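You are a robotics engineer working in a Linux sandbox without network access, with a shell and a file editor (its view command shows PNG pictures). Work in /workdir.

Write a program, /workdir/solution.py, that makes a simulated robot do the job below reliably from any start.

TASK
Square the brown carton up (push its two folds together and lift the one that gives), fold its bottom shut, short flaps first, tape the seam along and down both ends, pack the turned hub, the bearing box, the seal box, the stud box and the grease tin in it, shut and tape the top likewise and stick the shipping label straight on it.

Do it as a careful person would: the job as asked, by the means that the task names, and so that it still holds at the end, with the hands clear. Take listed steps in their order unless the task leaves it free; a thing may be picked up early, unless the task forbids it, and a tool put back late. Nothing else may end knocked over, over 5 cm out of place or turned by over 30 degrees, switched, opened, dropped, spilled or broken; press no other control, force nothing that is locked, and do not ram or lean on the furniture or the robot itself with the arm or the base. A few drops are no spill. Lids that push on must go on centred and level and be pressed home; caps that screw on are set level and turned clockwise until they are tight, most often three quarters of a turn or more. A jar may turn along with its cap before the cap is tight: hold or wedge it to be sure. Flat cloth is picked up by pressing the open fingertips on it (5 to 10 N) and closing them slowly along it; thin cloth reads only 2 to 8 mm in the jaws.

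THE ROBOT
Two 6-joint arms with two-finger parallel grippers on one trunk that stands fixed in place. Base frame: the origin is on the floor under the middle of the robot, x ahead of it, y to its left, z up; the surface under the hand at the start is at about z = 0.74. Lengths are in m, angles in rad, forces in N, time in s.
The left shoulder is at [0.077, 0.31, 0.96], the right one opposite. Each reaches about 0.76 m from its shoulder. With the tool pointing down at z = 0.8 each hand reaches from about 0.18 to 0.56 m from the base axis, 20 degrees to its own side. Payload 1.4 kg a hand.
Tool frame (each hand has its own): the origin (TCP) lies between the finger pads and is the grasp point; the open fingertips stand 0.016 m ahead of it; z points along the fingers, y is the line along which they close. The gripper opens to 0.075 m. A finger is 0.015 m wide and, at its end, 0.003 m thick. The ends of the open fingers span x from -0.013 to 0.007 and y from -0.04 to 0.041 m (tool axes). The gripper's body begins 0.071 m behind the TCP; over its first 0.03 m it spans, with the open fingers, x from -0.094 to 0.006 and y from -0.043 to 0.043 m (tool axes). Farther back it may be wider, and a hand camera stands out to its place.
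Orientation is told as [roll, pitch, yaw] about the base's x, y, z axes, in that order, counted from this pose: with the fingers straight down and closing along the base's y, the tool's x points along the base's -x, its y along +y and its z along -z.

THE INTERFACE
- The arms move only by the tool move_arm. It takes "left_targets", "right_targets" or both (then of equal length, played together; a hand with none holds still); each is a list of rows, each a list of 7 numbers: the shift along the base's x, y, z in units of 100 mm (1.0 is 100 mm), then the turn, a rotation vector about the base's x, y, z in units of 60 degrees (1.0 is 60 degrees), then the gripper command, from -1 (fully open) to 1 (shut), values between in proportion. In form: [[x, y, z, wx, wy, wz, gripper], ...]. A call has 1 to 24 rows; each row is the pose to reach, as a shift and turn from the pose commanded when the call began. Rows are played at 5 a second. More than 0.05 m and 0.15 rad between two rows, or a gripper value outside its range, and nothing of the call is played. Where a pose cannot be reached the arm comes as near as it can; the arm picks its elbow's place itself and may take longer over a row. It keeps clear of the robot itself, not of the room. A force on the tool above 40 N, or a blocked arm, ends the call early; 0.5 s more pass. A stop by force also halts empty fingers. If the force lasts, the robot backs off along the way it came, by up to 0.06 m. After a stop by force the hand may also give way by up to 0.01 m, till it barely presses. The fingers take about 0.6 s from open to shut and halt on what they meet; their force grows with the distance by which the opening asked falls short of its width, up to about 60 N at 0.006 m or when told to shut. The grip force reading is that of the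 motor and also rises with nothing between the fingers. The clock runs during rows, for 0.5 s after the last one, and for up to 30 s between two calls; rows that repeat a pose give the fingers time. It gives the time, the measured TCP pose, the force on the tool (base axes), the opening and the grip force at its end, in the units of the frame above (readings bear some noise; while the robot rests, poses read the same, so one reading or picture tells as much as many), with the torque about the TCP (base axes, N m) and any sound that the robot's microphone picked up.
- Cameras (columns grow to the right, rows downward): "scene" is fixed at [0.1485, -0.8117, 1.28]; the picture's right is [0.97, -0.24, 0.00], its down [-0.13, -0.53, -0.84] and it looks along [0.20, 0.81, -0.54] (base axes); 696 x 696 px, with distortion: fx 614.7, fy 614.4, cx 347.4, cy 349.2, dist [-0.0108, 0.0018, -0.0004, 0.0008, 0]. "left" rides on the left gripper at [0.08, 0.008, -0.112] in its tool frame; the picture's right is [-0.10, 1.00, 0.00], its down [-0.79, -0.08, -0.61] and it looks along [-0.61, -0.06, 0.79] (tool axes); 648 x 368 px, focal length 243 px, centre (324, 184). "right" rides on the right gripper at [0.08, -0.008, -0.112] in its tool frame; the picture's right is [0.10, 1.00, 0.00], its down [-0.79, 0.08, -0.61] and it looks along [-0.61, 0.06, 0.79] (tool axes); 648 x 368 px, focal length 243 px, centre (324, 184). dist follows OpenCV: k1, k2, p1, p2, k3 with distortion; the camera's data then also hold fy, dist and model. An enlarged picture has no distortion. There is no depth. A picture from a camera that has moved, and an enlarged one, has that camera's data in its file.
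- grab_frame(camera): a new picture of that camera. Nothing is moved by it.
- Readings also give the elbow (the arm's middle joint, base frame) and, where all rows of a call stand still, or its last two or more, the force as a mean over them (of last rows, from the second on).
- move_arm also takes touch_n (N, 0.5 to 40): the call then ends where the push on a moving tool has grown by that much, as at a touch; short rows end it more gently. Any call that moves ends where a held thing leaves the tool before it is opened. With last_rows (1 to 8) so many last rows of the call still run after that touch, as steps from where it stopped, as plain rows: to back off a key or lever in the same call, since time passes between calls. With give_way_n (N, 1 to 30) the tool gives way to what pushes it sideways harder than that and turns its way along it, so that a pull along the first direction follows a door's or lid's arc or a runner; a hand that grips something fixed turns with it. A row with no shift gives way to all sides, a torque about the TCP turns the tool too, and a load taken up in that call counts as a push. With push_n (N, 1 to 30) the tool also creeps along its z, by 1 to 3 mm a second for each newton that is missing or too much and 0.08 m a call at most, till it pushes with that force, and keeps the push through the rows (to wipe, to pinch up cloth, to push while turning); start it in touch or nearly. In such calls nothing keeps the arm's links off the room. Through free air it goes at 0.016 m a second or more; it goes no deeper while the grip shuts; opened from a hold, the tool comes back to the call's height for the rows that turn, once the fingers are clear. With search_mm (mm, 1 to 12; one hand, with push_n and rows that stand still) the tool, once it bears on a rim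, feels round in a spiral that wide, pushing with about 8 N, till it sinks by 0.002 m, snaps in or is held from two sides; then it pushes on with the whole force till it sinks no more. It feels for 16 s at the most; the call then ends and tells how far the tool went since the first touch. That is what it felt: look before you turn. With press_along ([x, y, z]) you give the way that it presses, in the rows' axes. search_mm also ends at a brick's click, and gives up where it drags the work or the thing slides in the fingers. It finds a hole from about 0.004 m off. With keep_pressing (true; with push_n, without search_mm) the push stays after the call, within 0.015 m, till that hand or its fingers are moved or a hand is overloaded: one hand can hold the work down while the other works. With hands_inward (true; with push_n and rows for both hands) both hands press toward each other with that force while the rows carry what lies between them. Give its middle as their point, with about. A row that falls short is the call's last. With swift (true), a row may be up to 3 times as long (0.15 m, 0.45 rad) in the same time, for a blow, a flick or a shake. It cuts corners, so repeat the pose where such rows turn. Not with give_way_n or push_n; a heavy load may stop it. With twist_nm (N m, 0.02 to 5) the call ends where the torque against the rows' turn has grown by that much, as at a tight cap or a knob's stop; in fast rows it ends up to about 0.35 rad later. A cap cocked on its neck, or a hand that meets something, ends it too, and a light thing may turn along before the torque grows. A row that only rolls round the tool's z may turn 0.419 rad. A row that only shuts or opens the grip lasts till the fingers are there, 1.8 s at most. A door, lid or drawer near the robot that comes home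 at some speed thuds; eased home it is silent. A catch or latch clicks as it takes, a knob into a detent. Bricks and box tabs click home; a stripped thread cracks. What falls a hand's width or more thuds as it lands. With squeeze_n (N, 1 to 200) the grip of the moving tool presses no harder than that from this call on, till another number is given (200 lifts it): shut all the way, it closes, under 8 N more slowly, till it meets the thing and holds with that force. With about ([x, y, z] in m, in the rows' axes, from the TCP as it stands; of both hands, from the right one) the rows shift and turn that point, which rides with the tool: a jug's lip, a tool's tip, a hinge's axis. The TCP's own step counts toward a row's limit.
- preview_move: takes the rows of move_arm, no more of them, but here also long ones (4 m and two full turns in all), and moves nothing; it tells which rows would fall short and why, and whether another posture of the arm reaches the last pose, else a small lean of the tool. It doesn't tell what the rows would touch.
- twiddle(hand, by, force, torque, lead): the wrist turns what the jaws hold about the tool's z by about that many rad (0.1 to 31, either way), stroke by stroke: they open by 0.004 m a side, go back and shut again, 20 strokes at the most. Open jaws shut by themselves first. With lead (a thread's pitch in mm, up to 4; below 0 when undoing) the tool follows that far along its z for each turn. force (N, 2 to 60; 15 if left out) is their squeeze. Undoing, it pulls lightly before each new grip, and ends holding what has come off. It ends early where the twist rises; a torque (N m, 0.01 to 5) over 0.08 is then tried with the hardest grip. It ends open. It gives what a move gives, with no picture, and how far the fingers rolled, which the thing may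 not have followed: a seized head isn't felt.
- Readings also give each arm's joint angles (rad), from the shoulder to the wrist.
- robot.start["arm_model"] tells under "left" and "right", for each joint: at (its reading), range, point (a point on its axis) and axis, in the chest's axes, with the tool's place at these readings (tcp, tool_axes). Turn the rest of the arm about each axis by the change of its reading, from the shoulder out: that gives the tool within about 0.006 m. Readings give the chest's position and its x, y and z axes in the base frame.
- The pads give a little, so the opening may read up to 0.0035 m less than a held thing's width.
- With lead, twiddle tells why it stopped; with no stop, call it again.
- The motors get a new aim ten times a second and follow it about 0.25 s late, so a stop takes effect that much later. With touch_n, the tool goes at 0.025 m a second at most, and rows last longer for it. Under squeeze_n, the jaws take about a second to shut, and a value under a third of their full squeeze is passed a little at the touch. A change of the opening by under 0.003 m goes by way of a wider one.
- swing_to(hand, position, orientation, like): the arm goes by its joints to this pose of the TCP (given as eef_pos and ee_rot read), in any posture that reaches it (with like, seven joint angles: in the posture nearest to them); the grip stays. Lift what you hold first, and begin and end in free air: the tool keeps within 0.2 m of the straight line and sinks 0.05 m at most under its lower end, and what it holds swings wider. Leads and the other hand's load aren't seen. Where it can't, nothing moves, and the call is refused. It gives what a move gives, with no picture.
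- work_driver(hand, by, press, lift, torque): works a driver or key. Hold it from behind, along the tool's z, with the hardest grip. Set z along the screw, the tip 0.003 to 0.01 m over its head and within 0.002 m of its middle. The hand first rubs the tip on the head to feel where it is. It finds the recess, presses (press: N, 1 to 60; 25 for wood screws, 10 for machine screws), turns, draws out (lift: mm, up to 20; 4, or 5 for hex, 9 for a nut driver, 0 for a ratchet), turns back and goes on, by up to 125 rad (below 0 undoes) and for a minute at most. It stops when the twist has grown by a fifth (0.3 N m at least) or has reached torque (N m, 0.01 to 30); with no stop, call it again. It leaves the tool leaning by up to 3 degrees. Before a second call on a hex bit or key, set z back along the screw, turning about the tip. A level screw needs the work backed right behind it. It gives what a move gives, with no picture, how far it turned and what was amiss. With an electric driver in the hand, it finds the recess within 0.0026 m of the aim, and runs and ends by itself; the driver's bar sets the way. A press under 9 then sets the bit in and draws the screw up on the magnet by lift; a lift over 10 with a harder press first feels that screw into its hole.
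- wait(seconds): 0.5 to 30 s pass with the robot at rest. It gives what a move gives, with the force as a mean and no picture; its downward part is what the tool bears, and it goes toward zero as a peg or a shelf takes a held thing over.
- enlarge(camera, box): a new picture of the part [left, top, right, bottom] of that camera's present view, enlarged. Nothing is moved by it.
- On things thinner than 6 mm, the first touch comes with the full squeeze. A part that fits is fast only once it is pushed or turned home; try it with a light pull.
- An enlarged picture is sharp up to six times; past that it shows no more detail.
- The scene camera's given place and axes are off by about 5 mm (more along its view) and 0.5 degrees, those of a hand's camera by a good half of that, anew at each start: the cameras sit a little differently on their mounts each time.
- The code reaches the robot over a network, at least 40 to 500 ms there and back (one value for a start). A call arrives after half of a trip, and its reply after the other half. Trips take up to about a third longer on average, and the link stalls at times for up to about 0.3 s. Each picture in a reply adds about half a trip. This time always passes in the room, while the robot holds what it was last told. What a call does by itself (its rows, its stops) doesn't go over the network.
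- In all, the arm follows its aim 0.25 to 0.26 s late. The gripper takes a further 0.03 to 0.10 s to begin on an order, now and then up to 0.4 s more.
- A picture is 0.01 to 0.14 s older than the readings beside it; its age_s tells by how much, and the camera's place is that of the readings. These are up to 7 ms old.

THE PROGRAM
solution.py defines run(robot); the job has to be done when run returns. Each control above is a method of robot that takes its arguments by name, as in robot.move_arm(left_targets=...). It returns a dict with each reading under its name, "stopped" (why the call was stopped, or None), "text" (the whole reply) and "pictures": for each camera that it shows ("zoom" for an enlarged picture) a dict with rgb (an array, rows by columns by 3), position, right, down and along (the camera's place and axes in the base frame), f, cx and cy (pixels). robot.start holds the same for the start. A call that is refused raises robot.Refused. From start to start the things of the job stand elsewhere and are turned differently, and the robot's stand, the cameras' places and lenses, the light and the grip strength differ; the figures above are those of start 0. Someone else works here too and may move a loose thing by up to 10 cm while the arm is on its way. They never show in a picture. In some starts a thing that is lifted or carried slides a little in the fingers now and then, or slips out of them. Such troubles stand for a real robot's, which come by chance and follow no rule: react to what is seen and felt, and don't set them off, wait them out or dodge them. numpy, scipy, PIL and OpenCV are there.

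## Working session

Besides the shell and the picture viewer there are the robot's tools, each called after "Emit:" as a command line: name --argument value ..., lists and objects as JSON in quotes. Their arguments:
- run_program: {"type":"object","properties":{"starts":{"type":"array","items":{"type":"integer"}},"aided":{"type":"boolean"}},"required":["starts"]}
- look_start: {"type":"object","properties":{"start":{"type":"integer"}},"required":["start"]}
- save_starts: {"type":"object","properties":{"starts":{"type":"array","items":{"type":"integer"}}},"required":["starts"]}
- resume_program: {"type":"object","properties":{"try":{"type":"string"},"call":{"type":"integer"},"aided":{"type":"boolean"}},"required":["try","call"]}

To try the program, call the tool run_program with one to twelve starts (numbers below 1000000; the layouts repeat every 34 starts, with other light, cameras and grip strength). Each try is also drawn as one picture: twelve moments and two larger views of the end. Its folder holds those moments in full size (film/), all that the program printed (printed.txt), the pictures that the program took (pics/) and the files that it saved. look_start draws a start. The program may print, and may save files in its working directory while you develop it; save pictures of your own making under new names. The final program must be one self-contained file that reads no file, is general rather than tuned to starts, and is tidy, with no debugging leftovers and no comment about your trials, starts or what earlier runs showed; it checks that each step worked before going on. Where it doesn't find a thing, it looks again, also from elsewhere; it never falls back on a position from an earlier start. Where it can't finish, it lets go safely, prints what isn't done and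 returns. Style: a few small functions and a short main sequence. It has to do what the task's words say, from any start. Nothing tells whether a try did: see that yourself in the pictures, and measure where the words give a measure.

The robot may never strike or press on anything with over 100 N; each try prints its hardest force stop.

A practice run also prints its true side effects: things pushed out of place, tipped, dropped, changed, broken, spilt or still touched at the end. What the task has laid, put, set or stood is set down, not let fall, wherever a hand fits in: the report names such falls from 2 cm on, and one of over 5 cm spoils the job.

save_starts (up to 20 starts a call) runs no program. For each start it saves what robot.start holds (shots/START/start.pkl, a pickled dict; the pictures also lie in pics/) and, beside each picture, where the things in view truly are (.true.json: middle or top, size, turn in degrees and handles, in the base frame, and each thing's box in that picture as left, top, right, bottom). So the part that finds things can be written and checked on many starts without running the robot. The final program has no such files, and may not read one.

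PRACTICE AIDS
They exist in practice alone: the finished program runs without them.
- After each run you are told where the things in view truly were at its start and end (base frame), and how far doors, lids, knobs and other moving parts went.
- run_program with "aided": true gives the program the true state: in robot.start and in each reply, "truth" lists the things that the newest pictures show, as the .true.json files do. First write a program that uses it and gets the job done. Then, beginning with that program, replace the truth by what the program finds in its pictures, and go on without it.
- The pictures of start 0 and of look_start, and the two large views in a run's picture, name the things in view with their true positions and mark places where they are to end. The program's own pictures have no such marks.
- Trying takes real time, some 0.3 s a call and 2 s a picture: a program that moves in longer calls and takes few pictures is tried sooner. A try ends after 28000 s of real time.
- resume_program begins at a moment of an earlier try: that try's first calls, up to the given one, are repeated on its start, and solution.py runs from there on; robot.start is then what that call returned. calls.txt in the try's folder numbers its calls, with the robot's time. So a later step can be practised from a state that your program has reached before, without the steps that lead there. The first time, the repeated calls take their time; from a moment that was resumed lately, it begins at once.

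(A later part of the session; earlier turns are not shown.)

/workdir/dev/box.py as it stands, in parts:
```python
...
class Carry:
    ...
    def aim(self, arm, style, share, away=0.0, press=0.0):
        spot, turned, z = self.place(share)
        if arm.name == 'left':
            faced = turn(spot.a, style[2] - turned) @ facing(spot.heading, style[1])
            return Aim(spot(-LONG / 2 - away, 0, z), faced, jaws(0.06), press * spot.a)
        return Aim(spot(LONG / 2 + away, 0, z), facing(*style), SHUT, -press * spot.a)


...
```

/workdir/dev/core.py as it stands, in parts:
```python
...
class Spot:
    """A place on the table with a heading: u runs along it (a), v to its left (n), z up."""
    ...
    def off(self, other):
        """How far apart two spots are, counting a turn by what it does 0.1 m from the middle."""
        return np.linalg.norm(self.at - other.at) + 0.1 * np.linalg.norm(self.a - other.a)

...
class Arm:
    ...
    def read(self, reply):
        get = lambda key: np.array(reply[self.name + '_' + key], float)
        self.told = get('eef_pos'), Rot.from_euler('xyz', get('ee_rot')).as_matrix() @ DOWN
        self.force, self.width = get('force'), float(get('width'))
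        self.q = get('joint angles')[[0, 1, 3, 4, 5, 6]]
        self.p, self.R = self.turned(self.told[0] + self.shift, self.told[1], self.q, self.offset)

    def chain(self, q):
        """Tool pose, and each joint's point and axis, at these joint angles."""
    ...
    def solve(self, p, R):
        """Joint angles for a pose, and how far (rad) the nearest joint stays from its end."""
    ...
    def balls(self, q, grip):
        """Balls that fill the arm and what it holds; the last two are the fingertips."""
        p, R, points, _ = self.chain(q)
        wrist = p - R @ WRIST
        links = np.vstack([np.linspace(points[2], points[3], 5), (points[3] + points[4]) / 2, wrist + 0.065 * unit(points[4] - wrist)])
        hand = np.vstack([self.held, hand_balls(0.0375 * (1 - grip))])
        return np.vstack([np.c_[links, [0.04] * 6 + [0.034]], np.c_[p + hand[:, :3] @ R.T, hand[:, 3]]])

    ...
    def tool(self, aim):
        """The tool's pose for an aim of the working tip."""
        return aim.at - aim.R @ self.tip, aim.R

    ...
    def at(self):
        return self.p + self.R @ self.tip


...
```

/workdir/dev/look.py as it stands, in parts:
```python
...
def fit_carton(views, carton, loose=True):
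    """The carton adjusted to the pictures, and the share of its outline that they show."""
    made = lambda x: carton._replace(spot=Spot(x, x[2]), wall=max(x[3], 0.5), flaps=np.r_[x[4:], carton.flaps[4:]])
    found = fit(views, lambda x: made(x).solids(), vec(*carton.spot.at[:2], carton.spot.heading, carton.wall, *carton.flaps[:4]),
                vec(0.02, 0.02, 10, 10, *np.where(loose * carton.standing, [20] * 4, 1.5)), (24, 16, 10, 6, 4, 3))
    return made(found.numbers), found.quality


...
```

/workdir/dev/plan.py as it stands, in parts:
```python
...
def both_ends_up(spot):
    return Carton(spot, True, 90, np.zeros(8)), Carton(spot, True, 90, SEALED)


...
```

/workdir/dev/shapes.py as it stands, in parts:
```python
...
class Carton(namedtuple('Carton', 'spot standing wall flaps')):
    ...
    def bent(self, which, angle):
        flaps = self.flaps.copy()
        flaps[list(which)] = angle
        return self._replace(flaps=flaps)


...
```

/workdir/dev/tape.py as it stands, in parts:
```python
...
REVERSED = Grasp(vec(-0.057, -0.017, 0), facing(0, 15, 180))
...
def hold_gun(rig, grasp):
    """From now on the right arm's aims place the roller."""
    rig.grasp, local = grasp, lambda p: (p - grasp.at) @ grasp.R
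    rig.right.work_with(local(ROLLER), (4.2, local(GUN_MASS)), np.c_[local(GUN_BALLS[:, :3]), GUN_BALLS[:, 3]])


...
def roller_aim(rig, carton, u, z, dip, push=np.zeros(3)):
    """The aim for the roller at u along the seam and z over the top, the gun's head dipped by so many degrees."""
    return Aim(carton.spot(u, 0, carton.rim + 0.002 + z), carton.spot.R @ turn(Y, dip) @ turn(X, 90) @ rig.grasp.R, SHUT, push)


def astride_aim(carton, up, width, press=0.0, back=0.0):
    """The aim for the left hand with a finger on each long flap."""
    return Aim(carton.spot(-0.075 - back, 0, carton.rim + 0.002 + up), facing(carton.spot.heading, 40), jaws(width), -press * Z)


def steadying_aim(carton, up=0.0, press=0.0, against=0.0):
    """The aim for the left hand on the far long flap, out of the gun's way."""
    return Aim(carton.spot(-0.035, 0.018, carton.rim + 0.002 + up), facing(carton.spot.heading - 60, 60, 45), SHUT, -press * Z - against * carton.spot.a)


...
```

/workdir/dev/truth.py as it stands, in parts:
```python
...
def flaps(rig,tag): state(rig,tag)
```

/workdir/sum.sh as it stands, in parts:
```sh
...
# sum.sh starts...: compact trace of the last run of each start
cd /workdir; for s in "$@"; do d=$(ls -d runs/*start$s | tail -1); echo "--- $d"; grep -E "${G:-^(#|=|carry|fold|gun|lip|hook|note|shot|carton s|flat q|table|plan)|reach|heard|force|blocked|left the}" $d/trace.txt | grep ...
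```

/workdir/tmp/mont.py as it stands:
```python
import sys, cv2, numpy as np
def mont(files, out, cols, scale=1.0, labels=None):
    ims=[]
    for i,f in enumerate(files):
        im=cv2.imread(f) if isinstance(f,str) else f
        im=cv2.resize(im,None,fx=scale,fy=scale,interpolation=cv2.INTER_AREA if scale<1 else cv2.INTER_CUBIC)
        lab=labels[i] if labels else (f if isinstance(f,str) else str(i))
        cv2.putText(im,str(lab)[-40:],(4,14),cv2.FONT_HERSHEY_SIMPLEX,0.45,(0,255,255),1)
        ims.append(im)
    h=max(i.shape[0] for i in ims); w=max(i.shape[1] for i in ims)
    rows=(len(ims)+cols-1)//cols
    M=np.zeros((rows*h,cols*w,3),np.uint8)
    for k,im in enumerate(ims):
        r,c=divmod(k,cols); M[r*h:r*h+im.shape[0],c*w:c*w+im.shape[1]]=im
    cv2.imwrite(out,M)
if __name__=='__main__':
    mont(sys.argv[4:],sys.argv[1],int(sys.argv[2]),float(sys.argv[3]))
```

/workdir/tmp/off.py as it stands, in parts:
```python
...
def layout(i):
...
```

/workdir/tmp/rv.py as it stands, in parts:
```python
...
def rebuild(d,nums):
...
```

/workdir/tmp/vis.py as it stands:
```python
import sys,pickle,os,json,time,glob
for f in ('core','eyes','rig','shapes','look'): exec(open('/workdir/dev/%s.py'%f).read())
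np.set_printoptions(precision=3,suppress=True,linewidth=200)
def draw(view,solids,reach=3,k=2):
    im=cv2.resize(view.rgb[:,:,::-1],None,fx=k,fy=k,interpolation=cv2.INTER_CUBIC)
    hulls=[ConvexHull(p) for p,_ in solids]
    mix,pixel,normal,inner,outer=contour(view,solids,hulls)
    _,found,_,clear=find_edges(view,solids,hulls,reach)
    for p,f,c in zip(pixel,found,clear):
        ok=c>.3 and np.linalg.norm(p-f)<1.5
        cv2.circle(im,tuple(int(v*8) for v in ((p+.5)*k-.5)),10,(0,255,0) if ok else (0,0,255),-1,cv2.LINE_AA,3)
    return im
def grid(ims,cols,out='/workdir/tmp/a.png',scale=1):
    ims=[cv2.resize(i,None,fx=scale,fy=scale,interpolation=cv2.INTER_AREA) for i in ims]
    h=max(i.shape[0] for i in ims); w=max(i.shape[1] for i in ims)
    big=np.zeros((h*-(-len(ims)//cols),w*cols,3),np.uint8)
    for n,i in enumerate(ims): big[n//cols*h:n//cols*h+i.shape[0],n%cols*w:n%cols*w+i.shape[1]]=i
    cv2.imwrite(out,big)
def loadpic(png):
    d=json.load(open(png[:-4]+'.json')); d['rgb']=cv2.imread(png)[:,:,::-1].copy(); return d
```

```bash
cd /workdir; d=$(ls -d runs/059*start75); awk '/^===== tape/,/^zzz/' $d/trace.txt | sed -E 's/np.float64//g' | grep -vE '^(find|carton q|# )' | cut -c1-150 | sed -n '6,32p'; echo; d=$(ls -d runs/059*start68); awk '/^===== long/,/^zzz/' $d/trace.txt | sed -E 's/np.float64//g' | grep -vE '^(find|carton q|# )' | cut -c1-170 | sed -n '12,140p' | grep -vE '^[LR] t[0-9]+ at.* w(0.0|75.[0-9]) c[0-9]{1,2}/[0-3] $'
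```

```text
R t383 at 329,-733,801 e 2,1,3 d 0,0,0 F -1,4,1 w75.3 c9/0 
R t384 at 327,-734,797 e 0,0,-1 d 0,0,0 F -1,2,1 w75.3 c8/1 
R t385 at 327,-734,769 e 0,0,1 d 0,0,0 F -1,2,1 w75.3 c9/1 
R t387 at 326,-734,765 e -1,0,-3 d 0,0,0 F 1,-1,1 w21.7 c7/0 
R t389 at 525,-696,832 e 0,0,-6 d 1,0,0 F 0,4,-4 w21.7 c24/4 
gun in hand q0.58 [5.12  0.892 3.226] [ 0.067 -4.418  1.397] err [ 2. -5.  6.]
R t395 at 536,-319,1013 e -1,-1,-4 d 0,1,0 F 3,-3,-2 w21.7 c31/6 
R t399 at 576,-298,870 e -3,0,-5 d 0,1,-1 F 2,-1,-4 w21.7 c33/8 
L t403 at 391,-146,995 e -1,2,0 d 0,0,0 F -2,5,-2 w75.0 c12/3 
## 299 0.453,-0.193,-37 w85 [30 85 52 90] err 5,3,1 bbf=53 fbf=38 lbf=91 lw=87 rbf=89
L t404 at 392,-148,995 e 1,0,0 d 0,0,0 F 1,-1,0 w75.0 c13/3 
L t407 at 386,-148,930 e -8,-1,-5 d 0,2,-1 F 0,-3,9 w56.1 c55/8 
L t409 at 383,-146,913 e -10,1,-11 d 1,2,0 F 0,1,10 w43.7 c76/12 
L t410 at 384,-147,913 e -9,0,1 d 0,2,-1 F 0,-1,15 w29.9 c86/12 
## 306 0.455,-0.186,-40 w86 [63 85 50 91] err 2,1,-0 bbf=53 fbf=90 lbf=91 lw=88 rbf=90
note tape the seam the long flaps do not go down
L t414 at 364,-132,1016 e 0,-1,2 d -1,0,0 F -1,1,-1 w29.6 c11/3 
R t416 at 579,-298,943 e 1,0,3 d -1,0,0 F -2,1,-5 w21.7 c24/7 
## 312 0.445,-0.175,-44 w86 [48 86 50 93] err 3,1,-1 bbf=53 fbf=50 lbf=91 lw=87 rbf=89
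L t422 at 360,361,1020 e 0,1,0 d 0,0,0 F 1,0,-1 w74.5 c2/3 
R t427 at 496,-402,984 e -10,14,4 d -2,-3,5 F -4,4,-6 w21.7 c19/3 
R t431 at 526,-699,843 e 2,0,5 d 0,-1,0 F 2,-3,-5 w21.7 c17/3 
gun in hand q0.51 [0.827 0.9   0.198] [ 0.145 -0.217  0.231] err [ 2. -4.  7.]
R t433 at 526,-699,790 e 2,0,7 d 0,-1,0 F 1,-2,-4 w21.7 c15/3 
R t434 at 527,-699,788 e 3,0,5 d 0,-1,0 F -1,2,-3 w21.7 c14/3 
R t435 at 527,-699,788 e 2,0,5 d 0,-1,0 F 1,1,-4 w21.7 c12/2 
R t436 at 527,-699,788 e 3,1,5 d 0,-1,0 F 0,-1,-4 w21.7 c10/1 

L t359 at 323,10,859 e -2,0,-3 d 0,1,0 F -5,5,2 w60.3 c31/8 
R t359 at 444,-171,868 e 8,-1,7 d -1,-2,-1 F 3,-5,2 w0.0 c33/6 
shot 283 down lbf=91 lw=87 rbf=90
L t361 at 307,38,859 e 1,0,-3 d 0,0,0 F 2,-1,-2 w60.3 c8/7 
## 287 0.384,-0.079,-56 w87 [ 1 90 -5 92] err -2,1,-1 lbf=91 lw=87 rbf=90
fold [((45, 55, 0), 0.06), ((45, 55, 0), 0.06)]
L t368 at 444,-18,1048 e 0,0,-1 d 0,0,0 F -4,1,-3 w0.0 c5/6 
L t370 at 472,-19,1017 e -2,0,0 d 0,0,0 F -2,0,-1 w0.0 c3/6 
R t374 at 285,-145,943 e -2,1,0 d 0,0,0 F 1,-1,1 w0.0 c10/4 
## 294 0.385,-0.080,-55 w87 [ 1 91 -5 92] err -1,1,-0 lbf=91 lw=87 rbf=90
L t376 at 471,-20,961 e -1,1,-4 d 1,0,0 F -2,0,-1 w0.0 c6/6 
R t376 at 297,-138,934 e -2,1,-1 d -1,0,0 F 0,-1,0 w0.0 c11/4 
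L t377 at 472,-20,965 e 0,1,0 d 0,0,0 F -3,0,-1 w0.0 c5/6 
R t377 at 298,-139,935 e 0,0,-1 d 0,0,0 F 0,0,-1 w0.0 c12/4 
L t379 at 449,-36,974 e -2,-1,3 d -1,1,0 F 3,0,0 w0.0 c15/7 
R t379 at 322,-124,939 e 3,0,4 d 0,-1,0 F -3,-1,0 w0.0 c17/5 
L t381 at 425,-54,971 e 3,0,1 d 0,0,0 F 7,3,0 w0.0 c42/10 
R t381 at 323,-124,940 e 4,1,4 d 0,-1,0 F -4,-3,2 w0.0 c34/10 
note 20 6 r0.065
L t382 at 414,-62,960 e 6,2,2 d 0,-1,0 F 6,4,4 w0.0 c46/12 
R t382 at 323,-124,940 e 4,1,4 d 0,-1,0 F -5,-4,0 w0.0 c35/10 
note 37 6 r0.061
L t383 at 403,-66,947 e 7,-1,3 d 0,-1,0 F 4,2,3 w0.0 c47/13 
R t383 at 323,-124,940 e 4,1,4 d 0,-1,0 F -3,-3,0 w0.0 c33/9 
note 54 6 r0.062
L t385 at 385,-63,923 e 0,-4,-3 d 0,0,-1 F 0,2,3 w0.0 c39/12 
R t385 at 323,-123,939 e 4,1,4 d 0,-1,0 F -3,-2,0 w0.0 c27/8 
note 79 7 r0.066
L t386 at 384,-58,915 e 2,-7,4 d -1,-1,-1 F 2,-1,8 w0.0 c46/13 
R t386 at 322,-124,939 e 3,1,4 d 0,-1,0 F -2,-1,0 w0.0 c14/4 
note 86 8 r0.065
L t388 at 387,-53,912 e -1,-6,2 d -1,-1,-1 F -1,-1,12 w0.0 c75/19 
R t391 at 346,-109,970 e 4,0,0 d 1,-1,0 F -4,-3,0 w0.0 c32/10 
L t391 at 384,-56,912 e -4,-8,2 d -1,0,-2 F 3,2,13 w0.0 c81/21 
note 28 6 r0.067
R t392 at 363,-96,955 e 4,1,3 d 1,-2,0 F -4,-3,4 w0.0 c19/7 
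L t392 at 384,-56,912 e -4,-8,2 d -1,0,-2 F 2,1,13 w0.0 c81/21 
note 50 6 r0.069
R t394 at 376,-92,935 e 0,10,4 d 3,-1,1 F -3,0,4 w0.0 c13/5 
L t394 at 385,-55,912 e -3,-8,2 d -1,0,-1 F 2,-1,13 w0.0 c79/20 
note 70 6 r0.070
R t395 at 381,-97,915 e -4,13,4 d 3,0,2 F 0,3,5 w0.0 c22/4 
L t395 at 385,-55,912 e -3,-8,2 d -1,0,-1 F 0,-1,13 w0.0 c77/19 
note 86 7 r0.068
shot 310 folded bbf=90 btf=4 fbf=89 lbf=91 lw=92 rbf=90
L t402 at 421,-56,1007 e 0,-1,2 d 0,0,0 F -3,2,-2 w0.0 c4/6 
## 314 0.385,-0.075,-55 w87 [49 91 52 92] err -3,3,-1 bbf=53 fbf=51 lbf=91 lw=87 rbf=90
===== tape t=404.60 cpu 23 18:54:54
L t409 at 363,359,1019 e 3,-1,-1 d 0,0,-1 F 3,-1,0 w74.8 c3/8 
R t414 at 444,-543,941 e 0,1,1 d 0,0,1 F 2,-3,1 w74.8 c13/3 
R t417 at 273,-759,850 e 2,2,2 d 0,-1,0 F -1,4,0 w74.8 c23/4 
R t419 at 270,-755,803 e 1,0,5 d 0,-1,0 F 0,-3,0 w74.8 c21/4 
R t420 at 269,-753,795 e 1,2,-3 d 0,0,0 F 1,-4,0 w74.8 c24/4 
R t421 at 269,-755,797 e 0,0,-1 d 0,0,0 F 0,0,0 w74.8 c24/4 
R t422 at 269,-757,768 e 0,-1,0 d 0,0,0 F 0,3,0 w74.8 c23/4 
R t424 at 268,-757,767 e -1,-2,-1 d 0,0,0 F 1,0,1 w21.9 c22/4 
R t425 at 467,-717,834 e 0,0,-4 d 1,0,0 F -1,4,-6 w21.9 c35/6 
gun in hand q0.53 [ 4.023 -0.18   1.744] [ 0.369 -5.492  1.126] err [1. 2. 6.]
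R t431 at 414,-267,911 e -3,2,1 d 0,1,0 F 3,-1,-4 w21.9 c38/9 
R t433 at 477,-210,873 e -3,0,-1 d 0,0,0 F -1,0,-4 w21.9 c52/11 
L t436 at 340,-14,996 e -2,0,2 d 0,0,0 F 1,-2,1 w74.8 c5/7 
## 336 0.385,-0.075,-54 w87 [50 90 52 92] err -2,3,-0 bbf=53 fbf=51 lbf=91 lw=87 rbf=90
L t438 at 341,-14,996 e -1,0,2 d 0,0,0 F -1,1,0 w74.8 c5/7 
L t439 at 342,-15,994 e -1,-1,0 d 0,0,0 F 1,-2,1 w74.8 c4/7 
L t442 at 336,-8,923 e -6,6,-12 d 2,2,0 F 0,-1,5 w56.1 c43/11 
L t443 at 335,-7,912 e -7,8,-12 d 2,2,0 F -1,1,15 w44.2 c68/15 
L t444 at 334,-7,910 e -8,7,-1 d 1,2,0 F -3,4,20 w31.0 c85/17 
## 345 0.386,-0.075,-54 w87 [90 90 88 92] err -1,2,-0 bbf=90 fbf=90 lbf=91 lw=87 rbf=90
R t446 at 462,-186,858 e -3,0,-1 d 0,1,0 F 4,0,-3 w21.9 c53/12 
gun in hand q0.49 [2.07  1.759 6.088] [-0.286  2.797  0.612] err [ 2.  0. -1.]
R t448 at 458,-180,856 e -2,-1,-4 d 0,0,-1 F -1,-1,-6 w21.9 c56/11 
R t449 at 461,-180,860 e 1,0,1 d 0,0,0 F -3,0,-5 w21.9 c54/11 
R t450 at 455,-171,861 e 1,0,2 d 0,0,0 F 5,-6,-2 w21.9 c54/12  heard:rip
gun [119.   1. -48.] [ 7.  1. -2.] rip
R t452 at 453,-173,875 e -1,-2,-5 d 0,1,0 F 4,-5,-6 w21.9 c58/12  heard:rip
gun [119.  -2. -35.] [ 6.  0. -6.] rip
R t453 at 453,-173,895 e -1,-2,-3 d 0,1,-1 F 4,-5,-5 w21.9 c61/12  heard:rip
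gun [119.  -2. -15.] [ 7.  0. -5.] rip
R t455 at 448,-162,917 e -6,9,3 d 1,1,1 F -2,0,-6 w21.9 c52/10 
gun [107.   0.   7.] [-1. -1. -6.] 
R t456 at 434,-147,926 e -13,14,0 d 2,3,2 F 0,0,-5 w21.9 c57/11 
gun [87. -2. 16.] [ 0.  0. -5.] 
L t456 at 334,-7,911 e -8,7,-1 d 1,2,0 F -4,4,18 w30.9 c76/15 
R t458 at 434,-152,917 e -9,2,-5 d 0,3,0 F 0,-1,0 w21.9 c34/8  heard:rip
gun [91. -6.  7.] [ 1. -0.  0.] rip
R t460 at 433,-147,916 e 1,-7,-6 d -1,2,0 F 0,0,4 w21.9 c15/1  heard:rip
gun [86. -4.  6.] [ 0. -0.  4.] rip
R t461 at 421,-125,916 e 4,-5,-5 d -2,2,-1 F 0,0,2 w21.9 c16/1  heard:rip
gun [62. -0.  7.] [ 0. -0.  2.] rip
R t462 at 406,-102,916 e 3,-2,-5 d -2,1,0 F 1,-1,2 w21.9 c17/1  heard:rip
gun [34.  1.  7.] [1. 1. 2.] rip
R t463 at 389,-77,916 e 4,-2,-5 d -2,1,0 F 2,-1,2 w21.9 c20/1 
gun [4. 2. 7.] [2. 1. 2.] 
shot 363 half bbf=90 fbf=90 lbf=91 lw=87 rbf=90
L t468 at 469,21,959 e 3,1,-1 d 0,-1,0 F -5,1,-1 w0.0 c5/7 
R t470 at 368,-54,918 e -3,0,-4 d -2,1,-1 F 0,-2,2 w21.9 c17/3  heard:rip
gun [-27.  -2.   8.] [ 1. -1.  2.] rip
R t472 at 359,-35,920 e 3,-1,-2 d -3,0,0 F -1,-2,4 w21.9 c19/6  heard:rip
gun [-48.   2.  10.] [ 0. -2.  3.] rip
R t475 at 344,-7,921 e 2,7,0 d -1,0,0 F 1,-3,2 w21.9 c22/9  heard:rip
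gun [-79.   5.  12.] [ 3. -0.  2.] rip
R t476 at 335,3,922 e 2,4,1 d -1,0,0 F 0,-2,3 w21.9 c23/11  heard:rip
gun [-92.   4.  13.] [ 2. -2.  3.] rip
R t477 at 328,12,922 e 1,5,1 d 0,0,0 F 0,-2,2 w21.9 c21/11 
gun [-104.    3.   13.] [ 2. -2.  2.] 
R t479 at 328,7,927 e 1,0,4 d -1,0,0 F 0,-1,-5 w21.9 c36/6 
gun [-99.   1.  18.] [ 1. -1. -5.] 
R t480 at 312,30,926 e 1,1,5 d 0,-1,0 F 1,-2,-5 w21.9 c30/5 
gun [-128.    1.   17.] [ 2. -0. -5.] 
L t482 at 394,-25,925 e 14,11,-9 d 0,1,2 F 5,0,1 w0.0 c22/4  left hand out of reach, approached as far as the arm can:row 5 (row 5: the arm would meet the other arm; shor
L t483 at 397,-22,924 e 0,0,0 d 0,0,0 F -2,1,-1 w0.0 c8/5  the left upper arm leant on something, up to 9 N:
note tape the seam left hand out of reach, approached as far as the arm can
L t485 at 412,11,1007 e 2,1,-7 d 0,1,0 F 5,0,1 w0.0 c11/5  the left upper arm leant on something, up to 7 N:
L t486 at 412,12,1004 e 0,0,0 d 0,0,0 F -2,0,-1 w0.0 c7/6 
R t488 at 298,16,984 e -4,-23,-13 d -9,-2,0 F -3,-8,-10 w21.9 c66/14  right hand out of reach, approached as far as the arm can:row 6 (row 6: the arm would meet the other
R t488 at 292,22,971 e 0,0,0 d 0,0,0 F -1,-3,-3 w21.9 c17/3  the left upper arm leant on something, up to 7 N:
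## 381 0.386,-0.076,-54 w87 [88 90 87 90] err 1,1,-0 bbf=90 fbf=90 lbf=91 lw=87 rbf=90
L t496 at 367,443,1029 e -1,1,0 d 0,0,0 F -1,0,-2 w74.9 c3/7 
L t497 at 359,361,1020 e -1,1,0 d 0,0,0 F 1,0,1 w74.9 c4/7 
R t498 at 270,9,979 e -117,306,8 d -57,-50,65 F 1,0,-4 w21.9 c606/91  right hand out of reach, approached as far as the arm can:row 2 (row 2: the arm would meet the robot
R t499 at 266,20,961 e 0,0,0 d 0,0,0 F 1,0,-4 w21.9 c22/4 
R t500 at 265,18,961 e -135,408,-7 d -37,-37,72 F 1,-1,-5 w21.9 c671/86  right hand out of reach, approached as far as the arm can:row 1 (row 1: the arm would meet the ro
R t501 at 261,26,942 e 0,0,0 d 0,0,0 F 0,-3,-5 w21.9 c25/5 
R t507 at 342,-469,973 e -3,-1,-4 d 0,1,0 F 3,-2,-1 w21.9 c34/8  heard:snap
R t512 at 485,-656,871 e 4,23,12 d -2,0,5 F -2,4,-6 w21.9 c28/6 
R t514 at 469,-718,844 e 0,1,6 d 0,0,0 F -2,5,-4 w21.9 c27/6 
```

```bash
cd /workdir; grep -l "left the" runs/*/trace.txt; d=$(ls -d runs/059*start68); grep -A12 "t514" $d/trace.txt | cut -c1-220; cat $d/printed.txt | tail -5; ls $d; tail -5 $d/calls.txt | cut -c1-200; cat tmp/rv.py tmp/off.py tmp/p2.py
```

```text
runs/059_start68/trace.txt
R t514 at 469,-718,844 e 0,1,6 d 0,0,0 F -2,5,-4 w21.9 c27/6 
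gun in hand q0.46 [ 1.583 -1.928 -8.345] [0.145 0.346 0.544] err [2. 3. 8.]
R t516 at 472,-721,800 e 4,-2,17 d -1,-2,0 F 0,0,-3 w21.9 c22/5 
R t516 at 472,-720,800 e 4,-1,17 d 0,-2,0 F -1,0,-1 w21.9 c18/4 
R t517 at 475,-720,799 e 7,-1,16 d 0,-3,0 F 0,-3,0 w21.9 c19/3 
R t518 at 474,-719,796 e 5,0,13 d 0,-2,0 F 0,4,-1 w21.9 c22/3 
R t519 at 473,-720,785 e 5,-1,17 d 0,-2,0 F -1,2,1 w22.0 c22/3 
R t520 at 263,-760,765 e 0,-3,-4 d 0,-1,0 F 0,2,4 w21.9 c29/4 
R t522 at 256,-746,765 e -7,12,-4 d 3,2,0 F -1,1,5 w74.0 c34/5 
R t523 at 252,-750,826 e -11,8,-23 d 1,4,0 F 0,5,0 w74.6 c24/4 
find [ 0.315 -0.725 17.563] score 0.36 q 0.55
# red tape 0.315,-0.725,18 err -3,0,-0
R t524 at 268,-757,848 e 2,2,0 d 0,0,0 F -1,2,0 w74.6 c23/4 
FAIL tape Stuck('the tape gun is not to be seen')
calls.txt
film
film.png
pics
printed.txt
solution.py
start.pkl
trace.txt
views.pkl
465 677.0 s move_arm
466 679.4 s move_arm
467 679.5 s grab_frame
468 679.7 s grab_frame
469 679.9 s grab_frame
exec(open('/workdir/tmp/vis.py').read())
log=lambda *a:print(*a)
def records(d):
    out=[]; f=open(d+'/views.pkl','rb')
    while True:
        try: out.append(pickle.load(f))
        except EOFError: return out
def rebuild(d,nums):
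    class Rb: start=pickle.load(open(d+'/start.pkl','rb'))
    rig=Rig(Rb); views=[]
    for name,pic,holder,reply,errors,held,c,T in records(d):
        if int(name.split('_')[0]) not in nums: continue
        rig.eyes.errors=0*errors; rig.eyes.learn(errors,[]); rig.note(reply)
        for a,h in zip(rig.arms,held): a.held=h
        pic=dict(pic,rgb=cv2.imread('%s/pics/%s.png'%(d,name))[:,:,::-1].copy())
        views.append(rig.eyes.view(pic,{'left':rig.left,'right':rig.right}.get(holder)))
        carton=c and Carton(Spot(c[0],c[1]),*c[2:])
    return rig,views,carton,T
import sys,pickle,os,json,time,glob
for f in ('core','eyes','rig','shapes','look','see')+tuple(os.environ.get('PARTS','box tape goods label plan').split()): exec(open('/workdir/dev/%s.py'%f).read())
np.set_printoptions(precision=3,suppress=True,linewidth=200)
log=check_carton=check_spot=lambda *a:None
def wrap(d,p): return (d+p/2)%p-p/2
EDGES=[.22,.22,.37,.27,.27,.32,.32,.27,.32,.22,.27,.27,.27,.22,.22,.32,.22,.32,.27,.22,.32,.22,.32,.27,.32,.32,.27,.27,.32,.32,.32,.27,.27,.27]
def truth(i):
    T={}
    for c in ('scene','left','right'): T.update({v['name']:v for v in json.load(open('/workdir/shots/%d/pics/000_%s.true.json'%(i,c)))['things']})
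    for d in glob.glob('/workdir/runs/047_start%d/survey.pkl'%(i+34)): T.update(pickle.load(open(d,'rb'))[2])
    return T
def layout(i):
    st=pickle.load(open('/workdir/shots/%d/start.pkl'%i,'rb'))
    class Rb: start=st
    rig=Rig(Rb); T=truth(i); rig.goods={}; e=EDGES[i]
    if 'brown carton' in T: c=T['brown carton']; base=Spot(c['centre'],c['yaw'])
    else:
        c=T['brown carton back wall']['centre']; base=Spot((c[0],c[1]+.15),-90)
    note_carton(rig,flat_carton(base))
    g=T.get('red tape gun'); note_gun(rig,Spot(g['centre'],g['yaw']) if g else Spot((base.at[0]+.04,base.at[1]-.39),5)); rig.gun_home=rig.gun
    l=T['shipping label']; note_label(rig,Spot(l['centre'],wrap(l['yaw']+90,180)))
    for k in GOODS:
        if k in T: note_good(rig,k,Spot(T[k]['centre'],T[k]['yaw']))
    rig.low,rig.high=vec(e,-.95),vec(e+(.34 if i==0 else .38 if i==10 else .42),.35)
    rig.blocks['table'] = Block(vec(rig.low[0] + 0.4, 0, TABLE - 0.1), np.eye(3), vec(0.4, 1, 0.1))
    rig.blocks['leaflet'] = Block(vec(rig.high[0] + 0.11, 0, TABLE + 0.14), np.eye(3), vec(0.1, 1, 0.14))
    return rig
exec(open('tmp/off.py').read())
import multiprocessing as mp
def one(i):
    global log
    out=[]; log=lambda *a: out.append(' '.join(map(str,a)))
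    rig=layout(i); t=time.time()
    rig.rest=gun_rest(rig); note_gun(rig,rig.rest); out.clear()
    zones=plan_stations(rig)
    pickle.dump(([(s.at,s.heading) for s in (rig.rest,rig.opening,rig.folding,rig.taping)],[tuple(z) for z in zones]),open('tmp/plan_%d.pkl'%i,'wb'))
    return '%d edge %.2f %s %.0fs'%(i,rig.low[0],' '.join(out),time.time()-t)
if __name__=='__main__':
    ids=list(map(int,sys.argv[1:])) or range(34)
    with mp.Pool(2) as p:
        for r in p.imap(one,ids): print(r,flush=True)
```

```bash
cd /workdir; d=$(ls -d runs/059*start68); grep -n "left the" $d/trace.txt | cut -c1-260; awk '/t524/,/zzz/' $d/trace.txt | sed -E 's/np.float64//g' | grep -vE '^(find|carton q)' | cut -c1-170 | head -48
```

```text
495:R t612 at 495,-681,886 e 27,38,48 d -3,-4,7 F 0,1,-1 w0.0 c45/8 stopped in row 22 (right hand): the held thing left the tool; the commanded pose is now the measured one heard:thud
497:note move the tape gun stopped in row 22 (right hand): the held thing left the tool; the commanded pose is now the measured one
R t524 at 268,-757,848 e 2,2,0 d 0,0,0 F -1,2,0 w74.6 c23/4 
# red tape 0.315,-0.725,17 err -3,0,-1
R t526 at 266,-758,802 e 1,0,4 d 0,0,0 F 0,0,0 w74.6 c21/4 
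R t527 at 266,-758,799 e 0,0,1 d 0,0,0 F 1,-3,0 w74.6 c22/4 
R t528 at 266,-759,769 e 1,-1,1 d 0,0,0 F 0,0,0 w74.6 c21/3 
R t530 at 267,-759,768 e 1,-1,0 d 0,0,0 F 0,-2,2 w21.6 c21/3 
R t531 at 468,-729,833 e 2,2,-5 d 1,0,0 F 0,0,-5 w21.6 c36/7 
gun in hand q0.56 [ 2.889 -0.31   1.727] [ 0.602 -4.562  1.744] err [1. 2. 7.]
R t537 at 419,-261,906 e 1,2,0 d 0,0,0 F 3,-2,-3 w21.6 c39/9 
R t539 at 479,-210,873 e -4,0,-1 d 0,0,0 F -3,0,-5 w21.6 c51/11 
L t542 at 342,-13,997 e 1,2,3 d 0,0,0 F 1,0,1 w74.9 c9/7 
## 422 0.386,-0.075,-54 w87 [88 90 87 90] err 0,2,-0 bbf=90 fbf=90 lbf=91 lw=87 rbf=90
L t544 at 342,-14,994 e 1,1,-1 d 0,0,0 F 0,0,-1 w74.9 c10/7 
L t544 at 341,-15,993 e -1,0,-1 d 0,0,0 F 0,0,1 w74.9 c10/7 
L t547 at 323,3,913 e -19,17,-23 d 5,5,0 F 0,2,10 w55.8 c26/8 
L t548 at 319,1,911 e -23,14,-13 d 4,6,0 F -2,3,18 w43.8 c57/11 
L t550 at 316,-2,907 e -26,12,-5 d 3,6,-1 F -3,4,24 w31.7 c72/14 
## 430 0.386,-0.075,-54 w87 [91 90 88 90] err 0,2,-0 bbf=90 fbf=90 lbf=91 lw=87 rbf=90
R t552 at 464,-187,859 e -1,-1,-1 d 0,0,0 F 0,0,-2 w21.6 c52/11 
gun in hand q0.43 [1.886 2.855 6.684] [-0.463  7.571 -0.572] err [ 2. -1. -0.]
R t554 at 461,-179,861 e 0,0,2 d 0,0,0 F -2,0,-6 w21.6 c49/11 
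R t556 at 455,-171,860 e 0,0,1 d 0,0,0 F 4,-5,-2 w21.6 c55/11  heard:rip
gun [118.  -0. -49.] [ 6.  1. -2.] rip
R t557 at 452,-173,873 e -3,-2,-7 d 0,1,0 F 3,-5,-5 w21.6 c59/12  heard:rip
gun [118.  -3. -37.] [ 6. -1. -5.] rip
R t558 at 453,-173,896 e -2,-2,-2 d 0,1,-1 F 2,-5,-6 w21.6 c60/12  heard:rip
gun [119.  -3. -14.] [ 5. -1. -6.] rip
R t559 at 454,-164,919 e -1,8,5 d 1,1,0 F 2,0,-4 w21.6 c47/9 
gun [112.   4.   9.] [ 1.  1. -4.] 
R t560 at 433,-147,926 e -15,15,0 d 2,3,2 F 1,0,-5 w21.6 c53/11 
gun [86. -4. 16.] [-0.  1. -5.] 
L t561 at 316,-3,907 e -27,11,-5 d 3,6,-1 F -5,7,21 w31.6 c64/12 
R t563 at 435,-153,918 e -8,2,-3 d 0,3,0 F -1,-1,0 w21.6 c30/7  heard:rip
gun [92. -5.  9.] [-0. -1.  0.] rip
R t564 at 433,-147,918 e 0,-7,-4 d -1,2,-1 F 0,-1,3 w21.6 c16/0  heard:rip
gun [86. -3.  8.] [ 1. -0.  3.] rip
R t566 at 424,-124,918 e 6,-4,-4 d -2,1,-1 F 1,-1,4 w21.6 c19/1  heard:rip
gun [62.  3.  8.] [1. 0. 4.] rip
R t567 at 406,-102,918 e 3,-2,-3 d -2,1,-1 F 1,0,3 w21.6 c20/1  heard:rip
gun [34.  1.  9.] [1. 1. 3.] rip
R t568 at 389,-77,918 e 3,-2,-3 d -2,1,-1 F 1,0,2 w21.6 c22/1  heard:rip
gun [3. 1. 9.] [1. 1. 2.] rip
shot 448 half bbf=90 fbf=90 lbf=91 lw=88 rbf=90
L t572 at 466,17,959 e 0,-2,0 d 0,0,0 F -4,2,-1 w0.0 c6/7 
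R t575 at 368,-55,919 e -3,0,-2 d -2,1,-1 F 0,-2,2 w21.6 c20/2  heard:rip, rip
gun [-27.  -3.  10.] [ 1. -1.  2.] rip, rip
R t577 at 357,-33,921 e 0,1,-1 d -2,1,0 F -1,-1,3 w21.6 c20/6  heard:rip
gun [-51.   1.  11.] [ 0. -1.  3.] rip
```

```bash
cd /workdir; grep -h "^## " runs/055*/trace.txt | cut -c1-60 | sed -n '1p;$p'; ls runs | grep 055; cat > tmp/ia.py <<'E'
exec(open('tmp/off.py').read())
rig=layout(0); L,R=rig.arms
def body(arm,aim):
    q=arm.solve(*arm.tool(aim))[0]; pts=arm.chain(q)[2]
    return np.vstack([np.c_[np.linspace(pts[1],pts[2],6)[:5],np.full(5,.04)],arm.balls(q,aim.grip)])
def apart(a,b):
    A,B=body(L,a),body(R,b); D=np.linalg.norm(A[:,None,:3]-B[:,:3],axis=2)-A[:,None,3]-B[:,3]
    n=len(R.held); G=D[:,12:12+n]; H=np.delete(D,np.s_[12:12+n],1)
    return 'gun %.3f(L%d) arm %.3f(L%d,R%d)'%(G.min(),np.unravel_index(G.argmin(),G.shape)[0],H.min(),*np.unravel_index(H.argmin(),H.shape))
hold_gun(rig,REVERSED); end=.1185
for s in (Spot((.386,-.075),-54),Spot((.445,-.205),-40),Spot((.44,-.2),-48),Spot((.40,-.2),-50),Spot((.40,-.16),-50),Spot((.40,-.12),-50)):
  for c in both_ends_up(s):
    print(s.at[:2],s.heading,'rim %.3f'%c.rim)
    print('  astride',apart(astride_aim(c,0,.03),roller_aim(rig,c,0,.012,85)))
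    for p in ((-end-.01,.012,32),(-end,-.052,32),(-end-.004,-.054,58),(-end-.06,-.02,70),(-end-.06,.04,70)):
        print('  ',p,apart(steadying_aim(c),roller_aim(rig,c,*p)))
    break
E
python3 tmp/ia.py
```

```text
## 332 0.398,-0.205,-48 w88 [87 87 88 89] err 0,3,-0 bbf=90 
## 332 0.398,-0.205,-48 w88 [87 87 88 89] err 0,3,-0 bbf=90 
055_start41
[ 0.386 -0.075] -54.0 rim 0.167
  astride gun 0.055(L16) arm 0.079(L11,R24)
   (-0.1285, 0.012, 32) gun -0.025(L4) arm 0.010(L3,R22)
   (-0.1185, -0.052, 32) gun -0.000(L3) arm 0.018(L2,R17)
   (-0.1225, -0.054, 58) gun 0.020(L6) arm 0.057(L4,R17)
   (-0.1785, -0.02, 70) gun 0.018(L6) arm 0.042(L6,R31)
   (-0.1785, 0.04, 70) gun 0.026(L6) arm 0.027(L6,R31)
[ 0.445 -0.205] -40.0 rim 0.167
  astride gun 0.055(L16) arm 0.069(L11,R21)
   (-0.1285, 0.012, 32) gun 0.052(L20) arm 0.102(L7,R30)
   (-0.1185, -0.052, 32) gun 0.052(L20) arm 0.127(L7,R30)
   (-0.1225, -0.054, 58) gun 0.030(L25) arm 0.104(L8,R30)
   (-0.1785, -0.02, 70) gun 0.043(L20) arm 0.099(L8,R30)
   (-0.1785, 0.04, 70) gun 0.066(L20) arm 0.108(L7,R31)
[ 0.44 -0.2 ] -48.0 rim 0.167
  astride gun 0.055(L16) arm 0.073(L11,R21)
   (-0.1285, 0.012, 32) gun 0.052(L20) arm 0.061(L6,R31)
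   (-0.1185, -0.052, 32) gun 0.048(L5) arm 0.073(L6,R30)
   (-0.1225, -0.054, 58) gun 0.030(L25) arm 0.077(L7,R31)
   (-0.1785, -0.02, 70) gun 0.043(L20) arm 0.075(L7,R31)
   (-0.1785, 0.04, 70) gun 0.065(L20) arm 0.101(L7,R31)
[ 0.4 -0.2] -50.0 rim 0.167
  astride gun 0.055(L16) arm 0.072(L11,R21)
   (-0.1285, 0.012, 32) gun 0.048(L5) arm 0.070(L6,R30)
   (-0.1185, -0.052, 32) gun 0.052(L20) arm 0.107(L6,R30)
   (-0.1225, -0.054, 58) gun 0.030(L25) arm 0.089(L7,R31)
   (-0.1785, -0.02, 70) gun 0.044(L20) arm 0.074(L7,R31)
   (-0.1785, 0.04, 70) gun 0.066(L20) arm 0.083(L7,R31)
[ 0.4  -0.16] -50.0 rim 0.167
  astride gun 0.055(L16) arm 0.073(L11,R21)
   (-0.1285, 0.012, 32) gun 0.034(L4) arm 0.067(L6,R30)
   (-0.1185, -0.052, 32) gun 0.052(L20) arm 0.095(L3,R17)
   (-0.1225, -0.054, 58) gun 0.030(L25) arm 0.086(L7,R30)
   (-0.1785, -0.02, 70) gun 0.044(L20) arm 0.066(L7,R31)
   (-0.1785, 0.04, 70) gun 0.061(L7) arm 0.070(L7,R31)
[ 0.4  -0.12] -50.0 rim 0.167
  astride gun 0.055(L16) arm 0.075(L11,R21)
   (-0.1285, 0.012, 32) gun 0.011(L4) arm 0.056(L4,R22)
   (-0.1185, -0.052, 32) gun 0.039(L3) arm 0.073(L2,R17)
   (-0.1225, -0.054, 58) gun 0.030(L25) arm 0.083(L7,R30)
   (-0.1785, -0.02, 70) gun 0.044(L20) arm 0.060(L7,R30)
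   (-0.1785, 0.04, 70) gun 0.054(L7) arm 0.059(L6,R31)
```

```bash
cd /workdir; d=$(ls -d runs/059*start70); cut -c1-120 $d/trace.txt | grep -vE "^[LR] " | head -24; cat tmp/sv.py; cat tmp/vis.py; ls $d/pics | head -12
```

```text
flat q 0.96
find [ 0.597 -0.56  33.284] score 0.76 q 0.71
find [ 0.635  0.013 -1.865] score 0.71 q 0.85
## 021 0.512,-0.293,-77 w2 [0 0 0 0] err 5,2,0 
# red tape 0.597,-0.560,33 
# shipping 0.635,0.013,-92 err 8,1,-1
table [ 0.366 -0.91 ] [0.814 0.4  ]
find [ 0.548  0.027 88.187] score 0.77 q 0.77
# stud box 0.548,0.027,88 err 2,-1,0
find [ 0.524  0.149 15.092] score 0.84 q 0.96
# seal box 0.524,0.149,15 err 3,0,0
find [ 0.469 -0.033 53.052] score 0.64 q 0.85
# bearing  0.469,-0.033,53 err 3,-1,-1
find [ 0.433  0.195 -6.745] score 1.01 q 0.91
# grease t 0.433,0.195,-7 err 2,0,0
find [ 0.817 -0.249 -6.961] score 0.90 q 0.16
find [ 0.807 -0.112 -8.024] score 0.90 q 0.32
find [ 0.814 -0.187 -6.958] score 0.90 q 0.18
find [ 0.821 -0.29  -6.969] score 0.88 q 0.18
flat q 0.97
find [ 0.597 -0.561 33.468] score 0.77 q 0.74
find [ 0.635  0.013 -1.905] score 0.75 q 0.86
## 042 0.512,-0.293,-77 w2 [0 0 0 0] err 6,2,0 
# red tape 0.597,-0.561,33 
exec(open('/workdir/tmp/vis.py').read())
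LOG=[]
log=lambda *a:LOG.append(a)
def load(d):
    out,st,T=pickle.load(open(d+'/survey.pkl','rb'))
    class Rb: start=st
    rig=Rig(Rb); views=[]
    for name,pic,reply in out:
        rig.note(reply); views.append(rig.eyes.view(pic,{'left':rig.left,'right':rig.right}.get(name)))
    return rig,views,T
def wrap(d,p): return (d+p/2)%p-p/2
EDGES=[.216,.21,.33,.296,.288,.316,.32,.296,.308,.224,.288,.288,.28,.236,.22,.308,.22,.32,.30,.224,.32,.24,.316,.264,.316,.32,.268,.26,.32,.316,.32,.296,.288,.264]
if __name__=='__main__':
  ims=[]
  for d in sorted(glob.glob('runs/047_*')):
    t0=time.time(); rig,views,T=load(d); s=int(d.split('start')[1])
    flat,f=find_flat(views); views=rig.eyes.learn(f.errors,views)
    err=lambda sp,k,p=360,dy=0:'none' if sp is None else '%d,%d,%d'%(*((sp.at[:2]-T[k]['centre'][:2])*1000).round(),wrap(sp.heading-T[k]['yaw']-dy,p)) if k in T else '?'
    o=['%d q%.2f'%(s,f.quality),err(Spot(flat.spot(-.075),flat.spot.heading),'brown carton')]
    t1=time.time(); pl=table_places(.012)
    gun=find_gun(views,table_places(.02),range(-180,180,20)); o.append('gun '+err(gun,'red tape gun')+LOG[-1][-1][-5:])
    t2=time.time()
    lab=find_label(views,table_places(.015),range(-45,46,15)); o.append('lab '+err(lab,'shipping label',360,90)+LOG[-1][-1][-5:])
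    t3=time.time(); pl=clear_of(pl,[flat.spot.block((.36,.24,.02)),gun.block((.31,.125,.06))]+([lab.block((.12,.12,.07),.033)] if lab else []))
    if lab: ims+=[draw(v,label_solids(lab),3,1) for v in (views[3],views[5])]
    lo,hi=free_table(views,flat.spot,[flat.spot.block((.36,.24,.02)),lab.block((.15,.12,.07),.02)]); e=lo[0]; o.append('%s %s'%(lo,hi)); pl=within(pl,lo+.02,hi-.02)
    for k in PAINT:
        g=find_good(views,k,pl); pl=clear_of(pl,[g.block(GOODS[k])] if g else []); o.append(k[:4]+' '+err(g,k,1 if k in ROUND else 180 if 'stud' in k else 90)+LOG[-1][-1][-5:])
    print(*o,'edge %.3f'%(e-EDGES[s%34]),'t %.0f %.0f %.0f %.0f'%(t1-t0,t2-t1,t3-t2,time.time()-t3),sep=' | ')
  grid(ims[:12],3)
import sys,pickle,os,json,time,glob
for f in ('core','eyes','rig','shapes','look'): exec(open('/workdir/dev/%s.py'%f).read())
np.set_printoptions(precision=3,suppress=True,linewidth=200)
def draw(view,solids,reach=3,k=2):
    im=cv2.resize(view.rgb[:,:,::-1],None,fx=k,fy=k,interpolation=cv2.INTER_CUBIC)
    hulls=[ConvexHull(p) for p,_ in solids]
    mix,pixel,normal,inner,outer=contour(view,solids,hulls)
    _,found,_,clear=find_edges(view,solids,hulls,reach)
    for p,f,c in zip(pixel,found,clear):
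        ok=c>.3 and np.linalg.norm(p-f)<1.5
        cv2.circle(im,tuple(int(v*8) for v in ((p+.5)*k-.5)),10,(0,255,0) if ok else (0,0,255),-1,cv2.LINE_AA,3)
    return im
def grid(ims,cols,out='/workdir/tmp/a.png',scale=1):
    ims=[cv2.resize(i,None,fx=scale,fy=scale,interpolation=cv2.INTER_AREA) for i in ims]
    h=max(i.shape[0] for i in ims); w=max(i.shape[1] for i in ims)
    big=np.zeros((h*-(-len(ims)//cols),w*cols,3),np.uint8)
    for n,i in enumerate(ims): big[n//cols*h:n//cols*h+i.shape[0],n%cols*w:n%cols*w+i.shape[1]]=i
    cv2.imwrite(out,big)
def loadpic(png):
    d=json.load(open(png[:-4]+'.json')); d['rgb']=cv2.imread(png)[:,:,::-1].copy(); return d
000_left.json
000_left.png
000_right.json
000_right.png
000_scene.json
000_scene.png
004_left.json
004_left.png
005_right.json
005_right.png
009_left.json
009_left.png
```

```bash
cd /workdir; python3 tmp/mont.py tmp/m1.png 3 0.62 shots/0/pics/000_scene.png shots/2/pics/000_scene.png shots/17/pics/000_scene.png shots/10/pics/000_scene.png shots/28/pics/000_scene.png shots/6/pics/000_scene.png
```

```text
(no output)
```

View /workdir/tmp/m1.png

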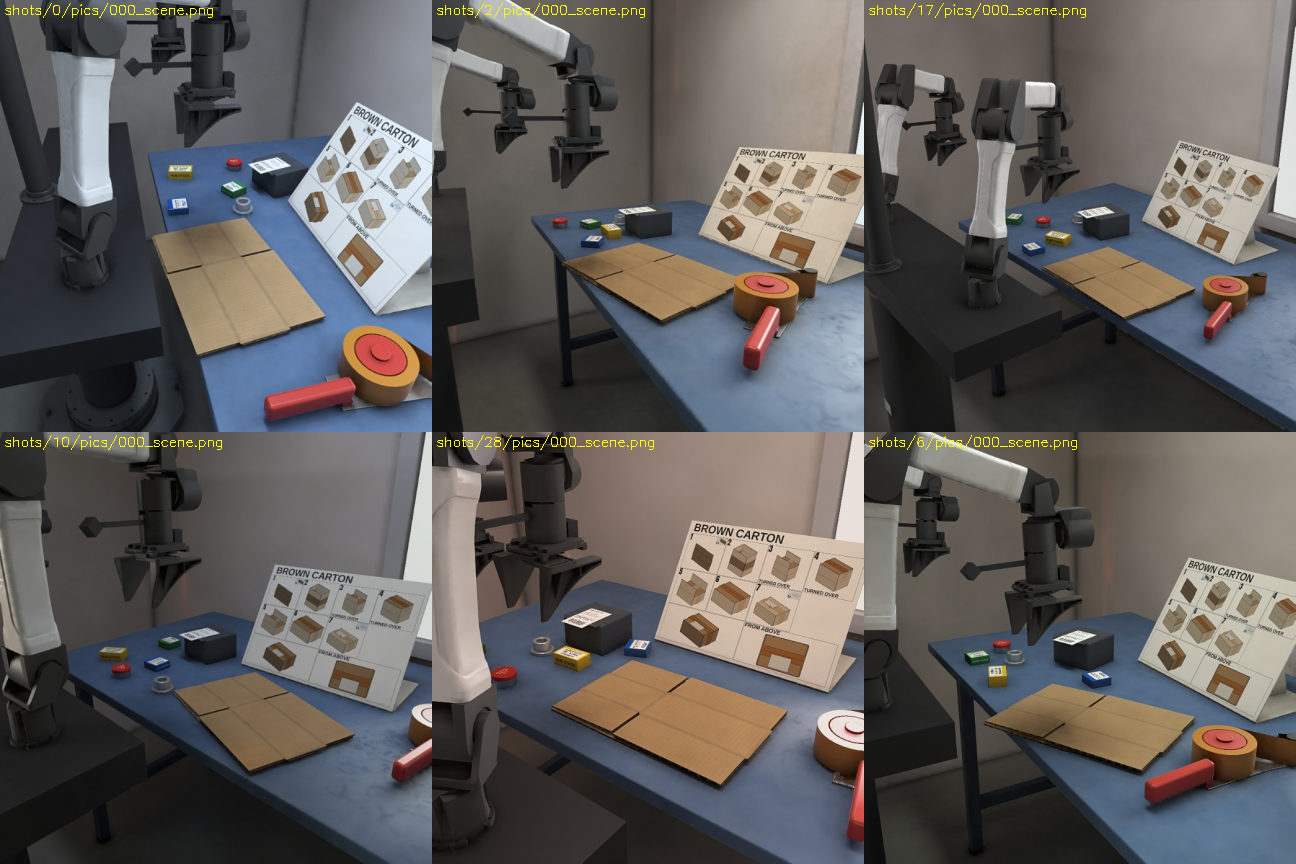

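```bash
cd /workdir; d=$(ls -d runs/059*start75); awk '/^===== tape/,/^zzz/' $d/trace.txt | grep -E '^(##|note)' | cut -c1-130; cat > tmp/hf.py <<'E'
exec(open('/workdir/tmp/rv.py').read())
log=lambda *a:None
for d,nums in (('runs/059_start75',sys.argv[1:]),('runs/059_start68',['345'])):
  for n in map(int,nums):
    rig,views,c,T=rebuild(d,range(n-2,n+1))
    o=[]
    for a,b in ((90,90),(90,53),(53,90),(70,70)):
        g=c.bent((0,2),(a,b)); f,q=fit_carton(views,g,False); f2,q2=fit_carton(views,g,np.array([1,0,1,0],bool))
        o.append('%d/%d q%.2f (%d/%d %.2f)'%(a,b,q,*f2.flaps[[0,2]],q2))
    print(n,*o,sep=' | ')
E

```

```text
## 299 0.453,-0.193,-37 w85 [30 85 52 90] err 5,3,1 bbf=53 fbf=38 lbf=91 lw=87 rbf=89
## 306 0.455,-0.186,-40 w86 [63 85 50 91] err 2,1,-0 bbf=53 fbf=90 lbf=91 lw=88 rbf=90
note tape the seam the long flaps do not go down
## 312 0.445,-0.175,-44 w86 [48 86 50 93] err 3,1,-1 bbf=53 fbf=50 lbf=91 lw=87 rbf=89
## 348 0.446,-0.174,-44 w86 [47 86 50 92] err 3,3,-1 bbf=53 fbf=50 lbf=91 lw=87 rbf=89
## 357 0.446,-0.172,-45 w86 [90 86 73 92] err 3,2,-1 bbf=90 fbf=90 lbf=91 lw=87 rbf=90
note tape the seam the long flaps do not go down
## 362 0.448,-0.173,-44 w86 [49 77 50 91] err 3,2,-0 bbf=53 fbf=53 lbf=91 lw=87 rbf=89
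## 386 0.448,-0.172,-44 w86 [49 77 50 91] err 2,3,-0 fbf=53 lbf=91 lw=87 rbf=89
## 396 0.444,-0.203,-41 w86 [49 79 50 91] err 2,2,0 bbf=53 fbf=52 lbf=91 lw=88 rbf=89
## 416 0.446,-0.202,-41 w86 [49 79 50 91] err 2,3,-0 bbf=53 fbf=52 lbf=91 lw=88 rbf=89
## 425 0.446,-0.200,-41 w86 [73 79 74 91] err 3,1,-0 bbf=90 fbf=90 lbf=91 lw=87 rbf=90
note tape the seam the long flaps do not go down
## 430 0.447,-0.202,-41 w86 [50 74 50 91] err 3,2,-0 bbf=53 fbf=53 lbf=91 lw=87 rbf=89
## 463 0.446,-0.203,-41 w86 [51 74 51 91] err 3,1,0 bbf=53 fbf=53 lbf=91 lw=87 rbf=89
## 470 0.446,-0.201,-41 w86 [73 74 74 91] err 3,1,-0 bbf=90 fbf=90 lbf=91 lw=87 rbf=90
note tape the seam the long flaps do not go down
## 476 0.445,-0.200,-42 w86 [50 75 50 92] err 2,2,-1 bbf=53 fbf=53 lbf=91 lw=87 rbf=89
note FAIL tape Stuck('could not tape the seam') [('until', 1197)]
```

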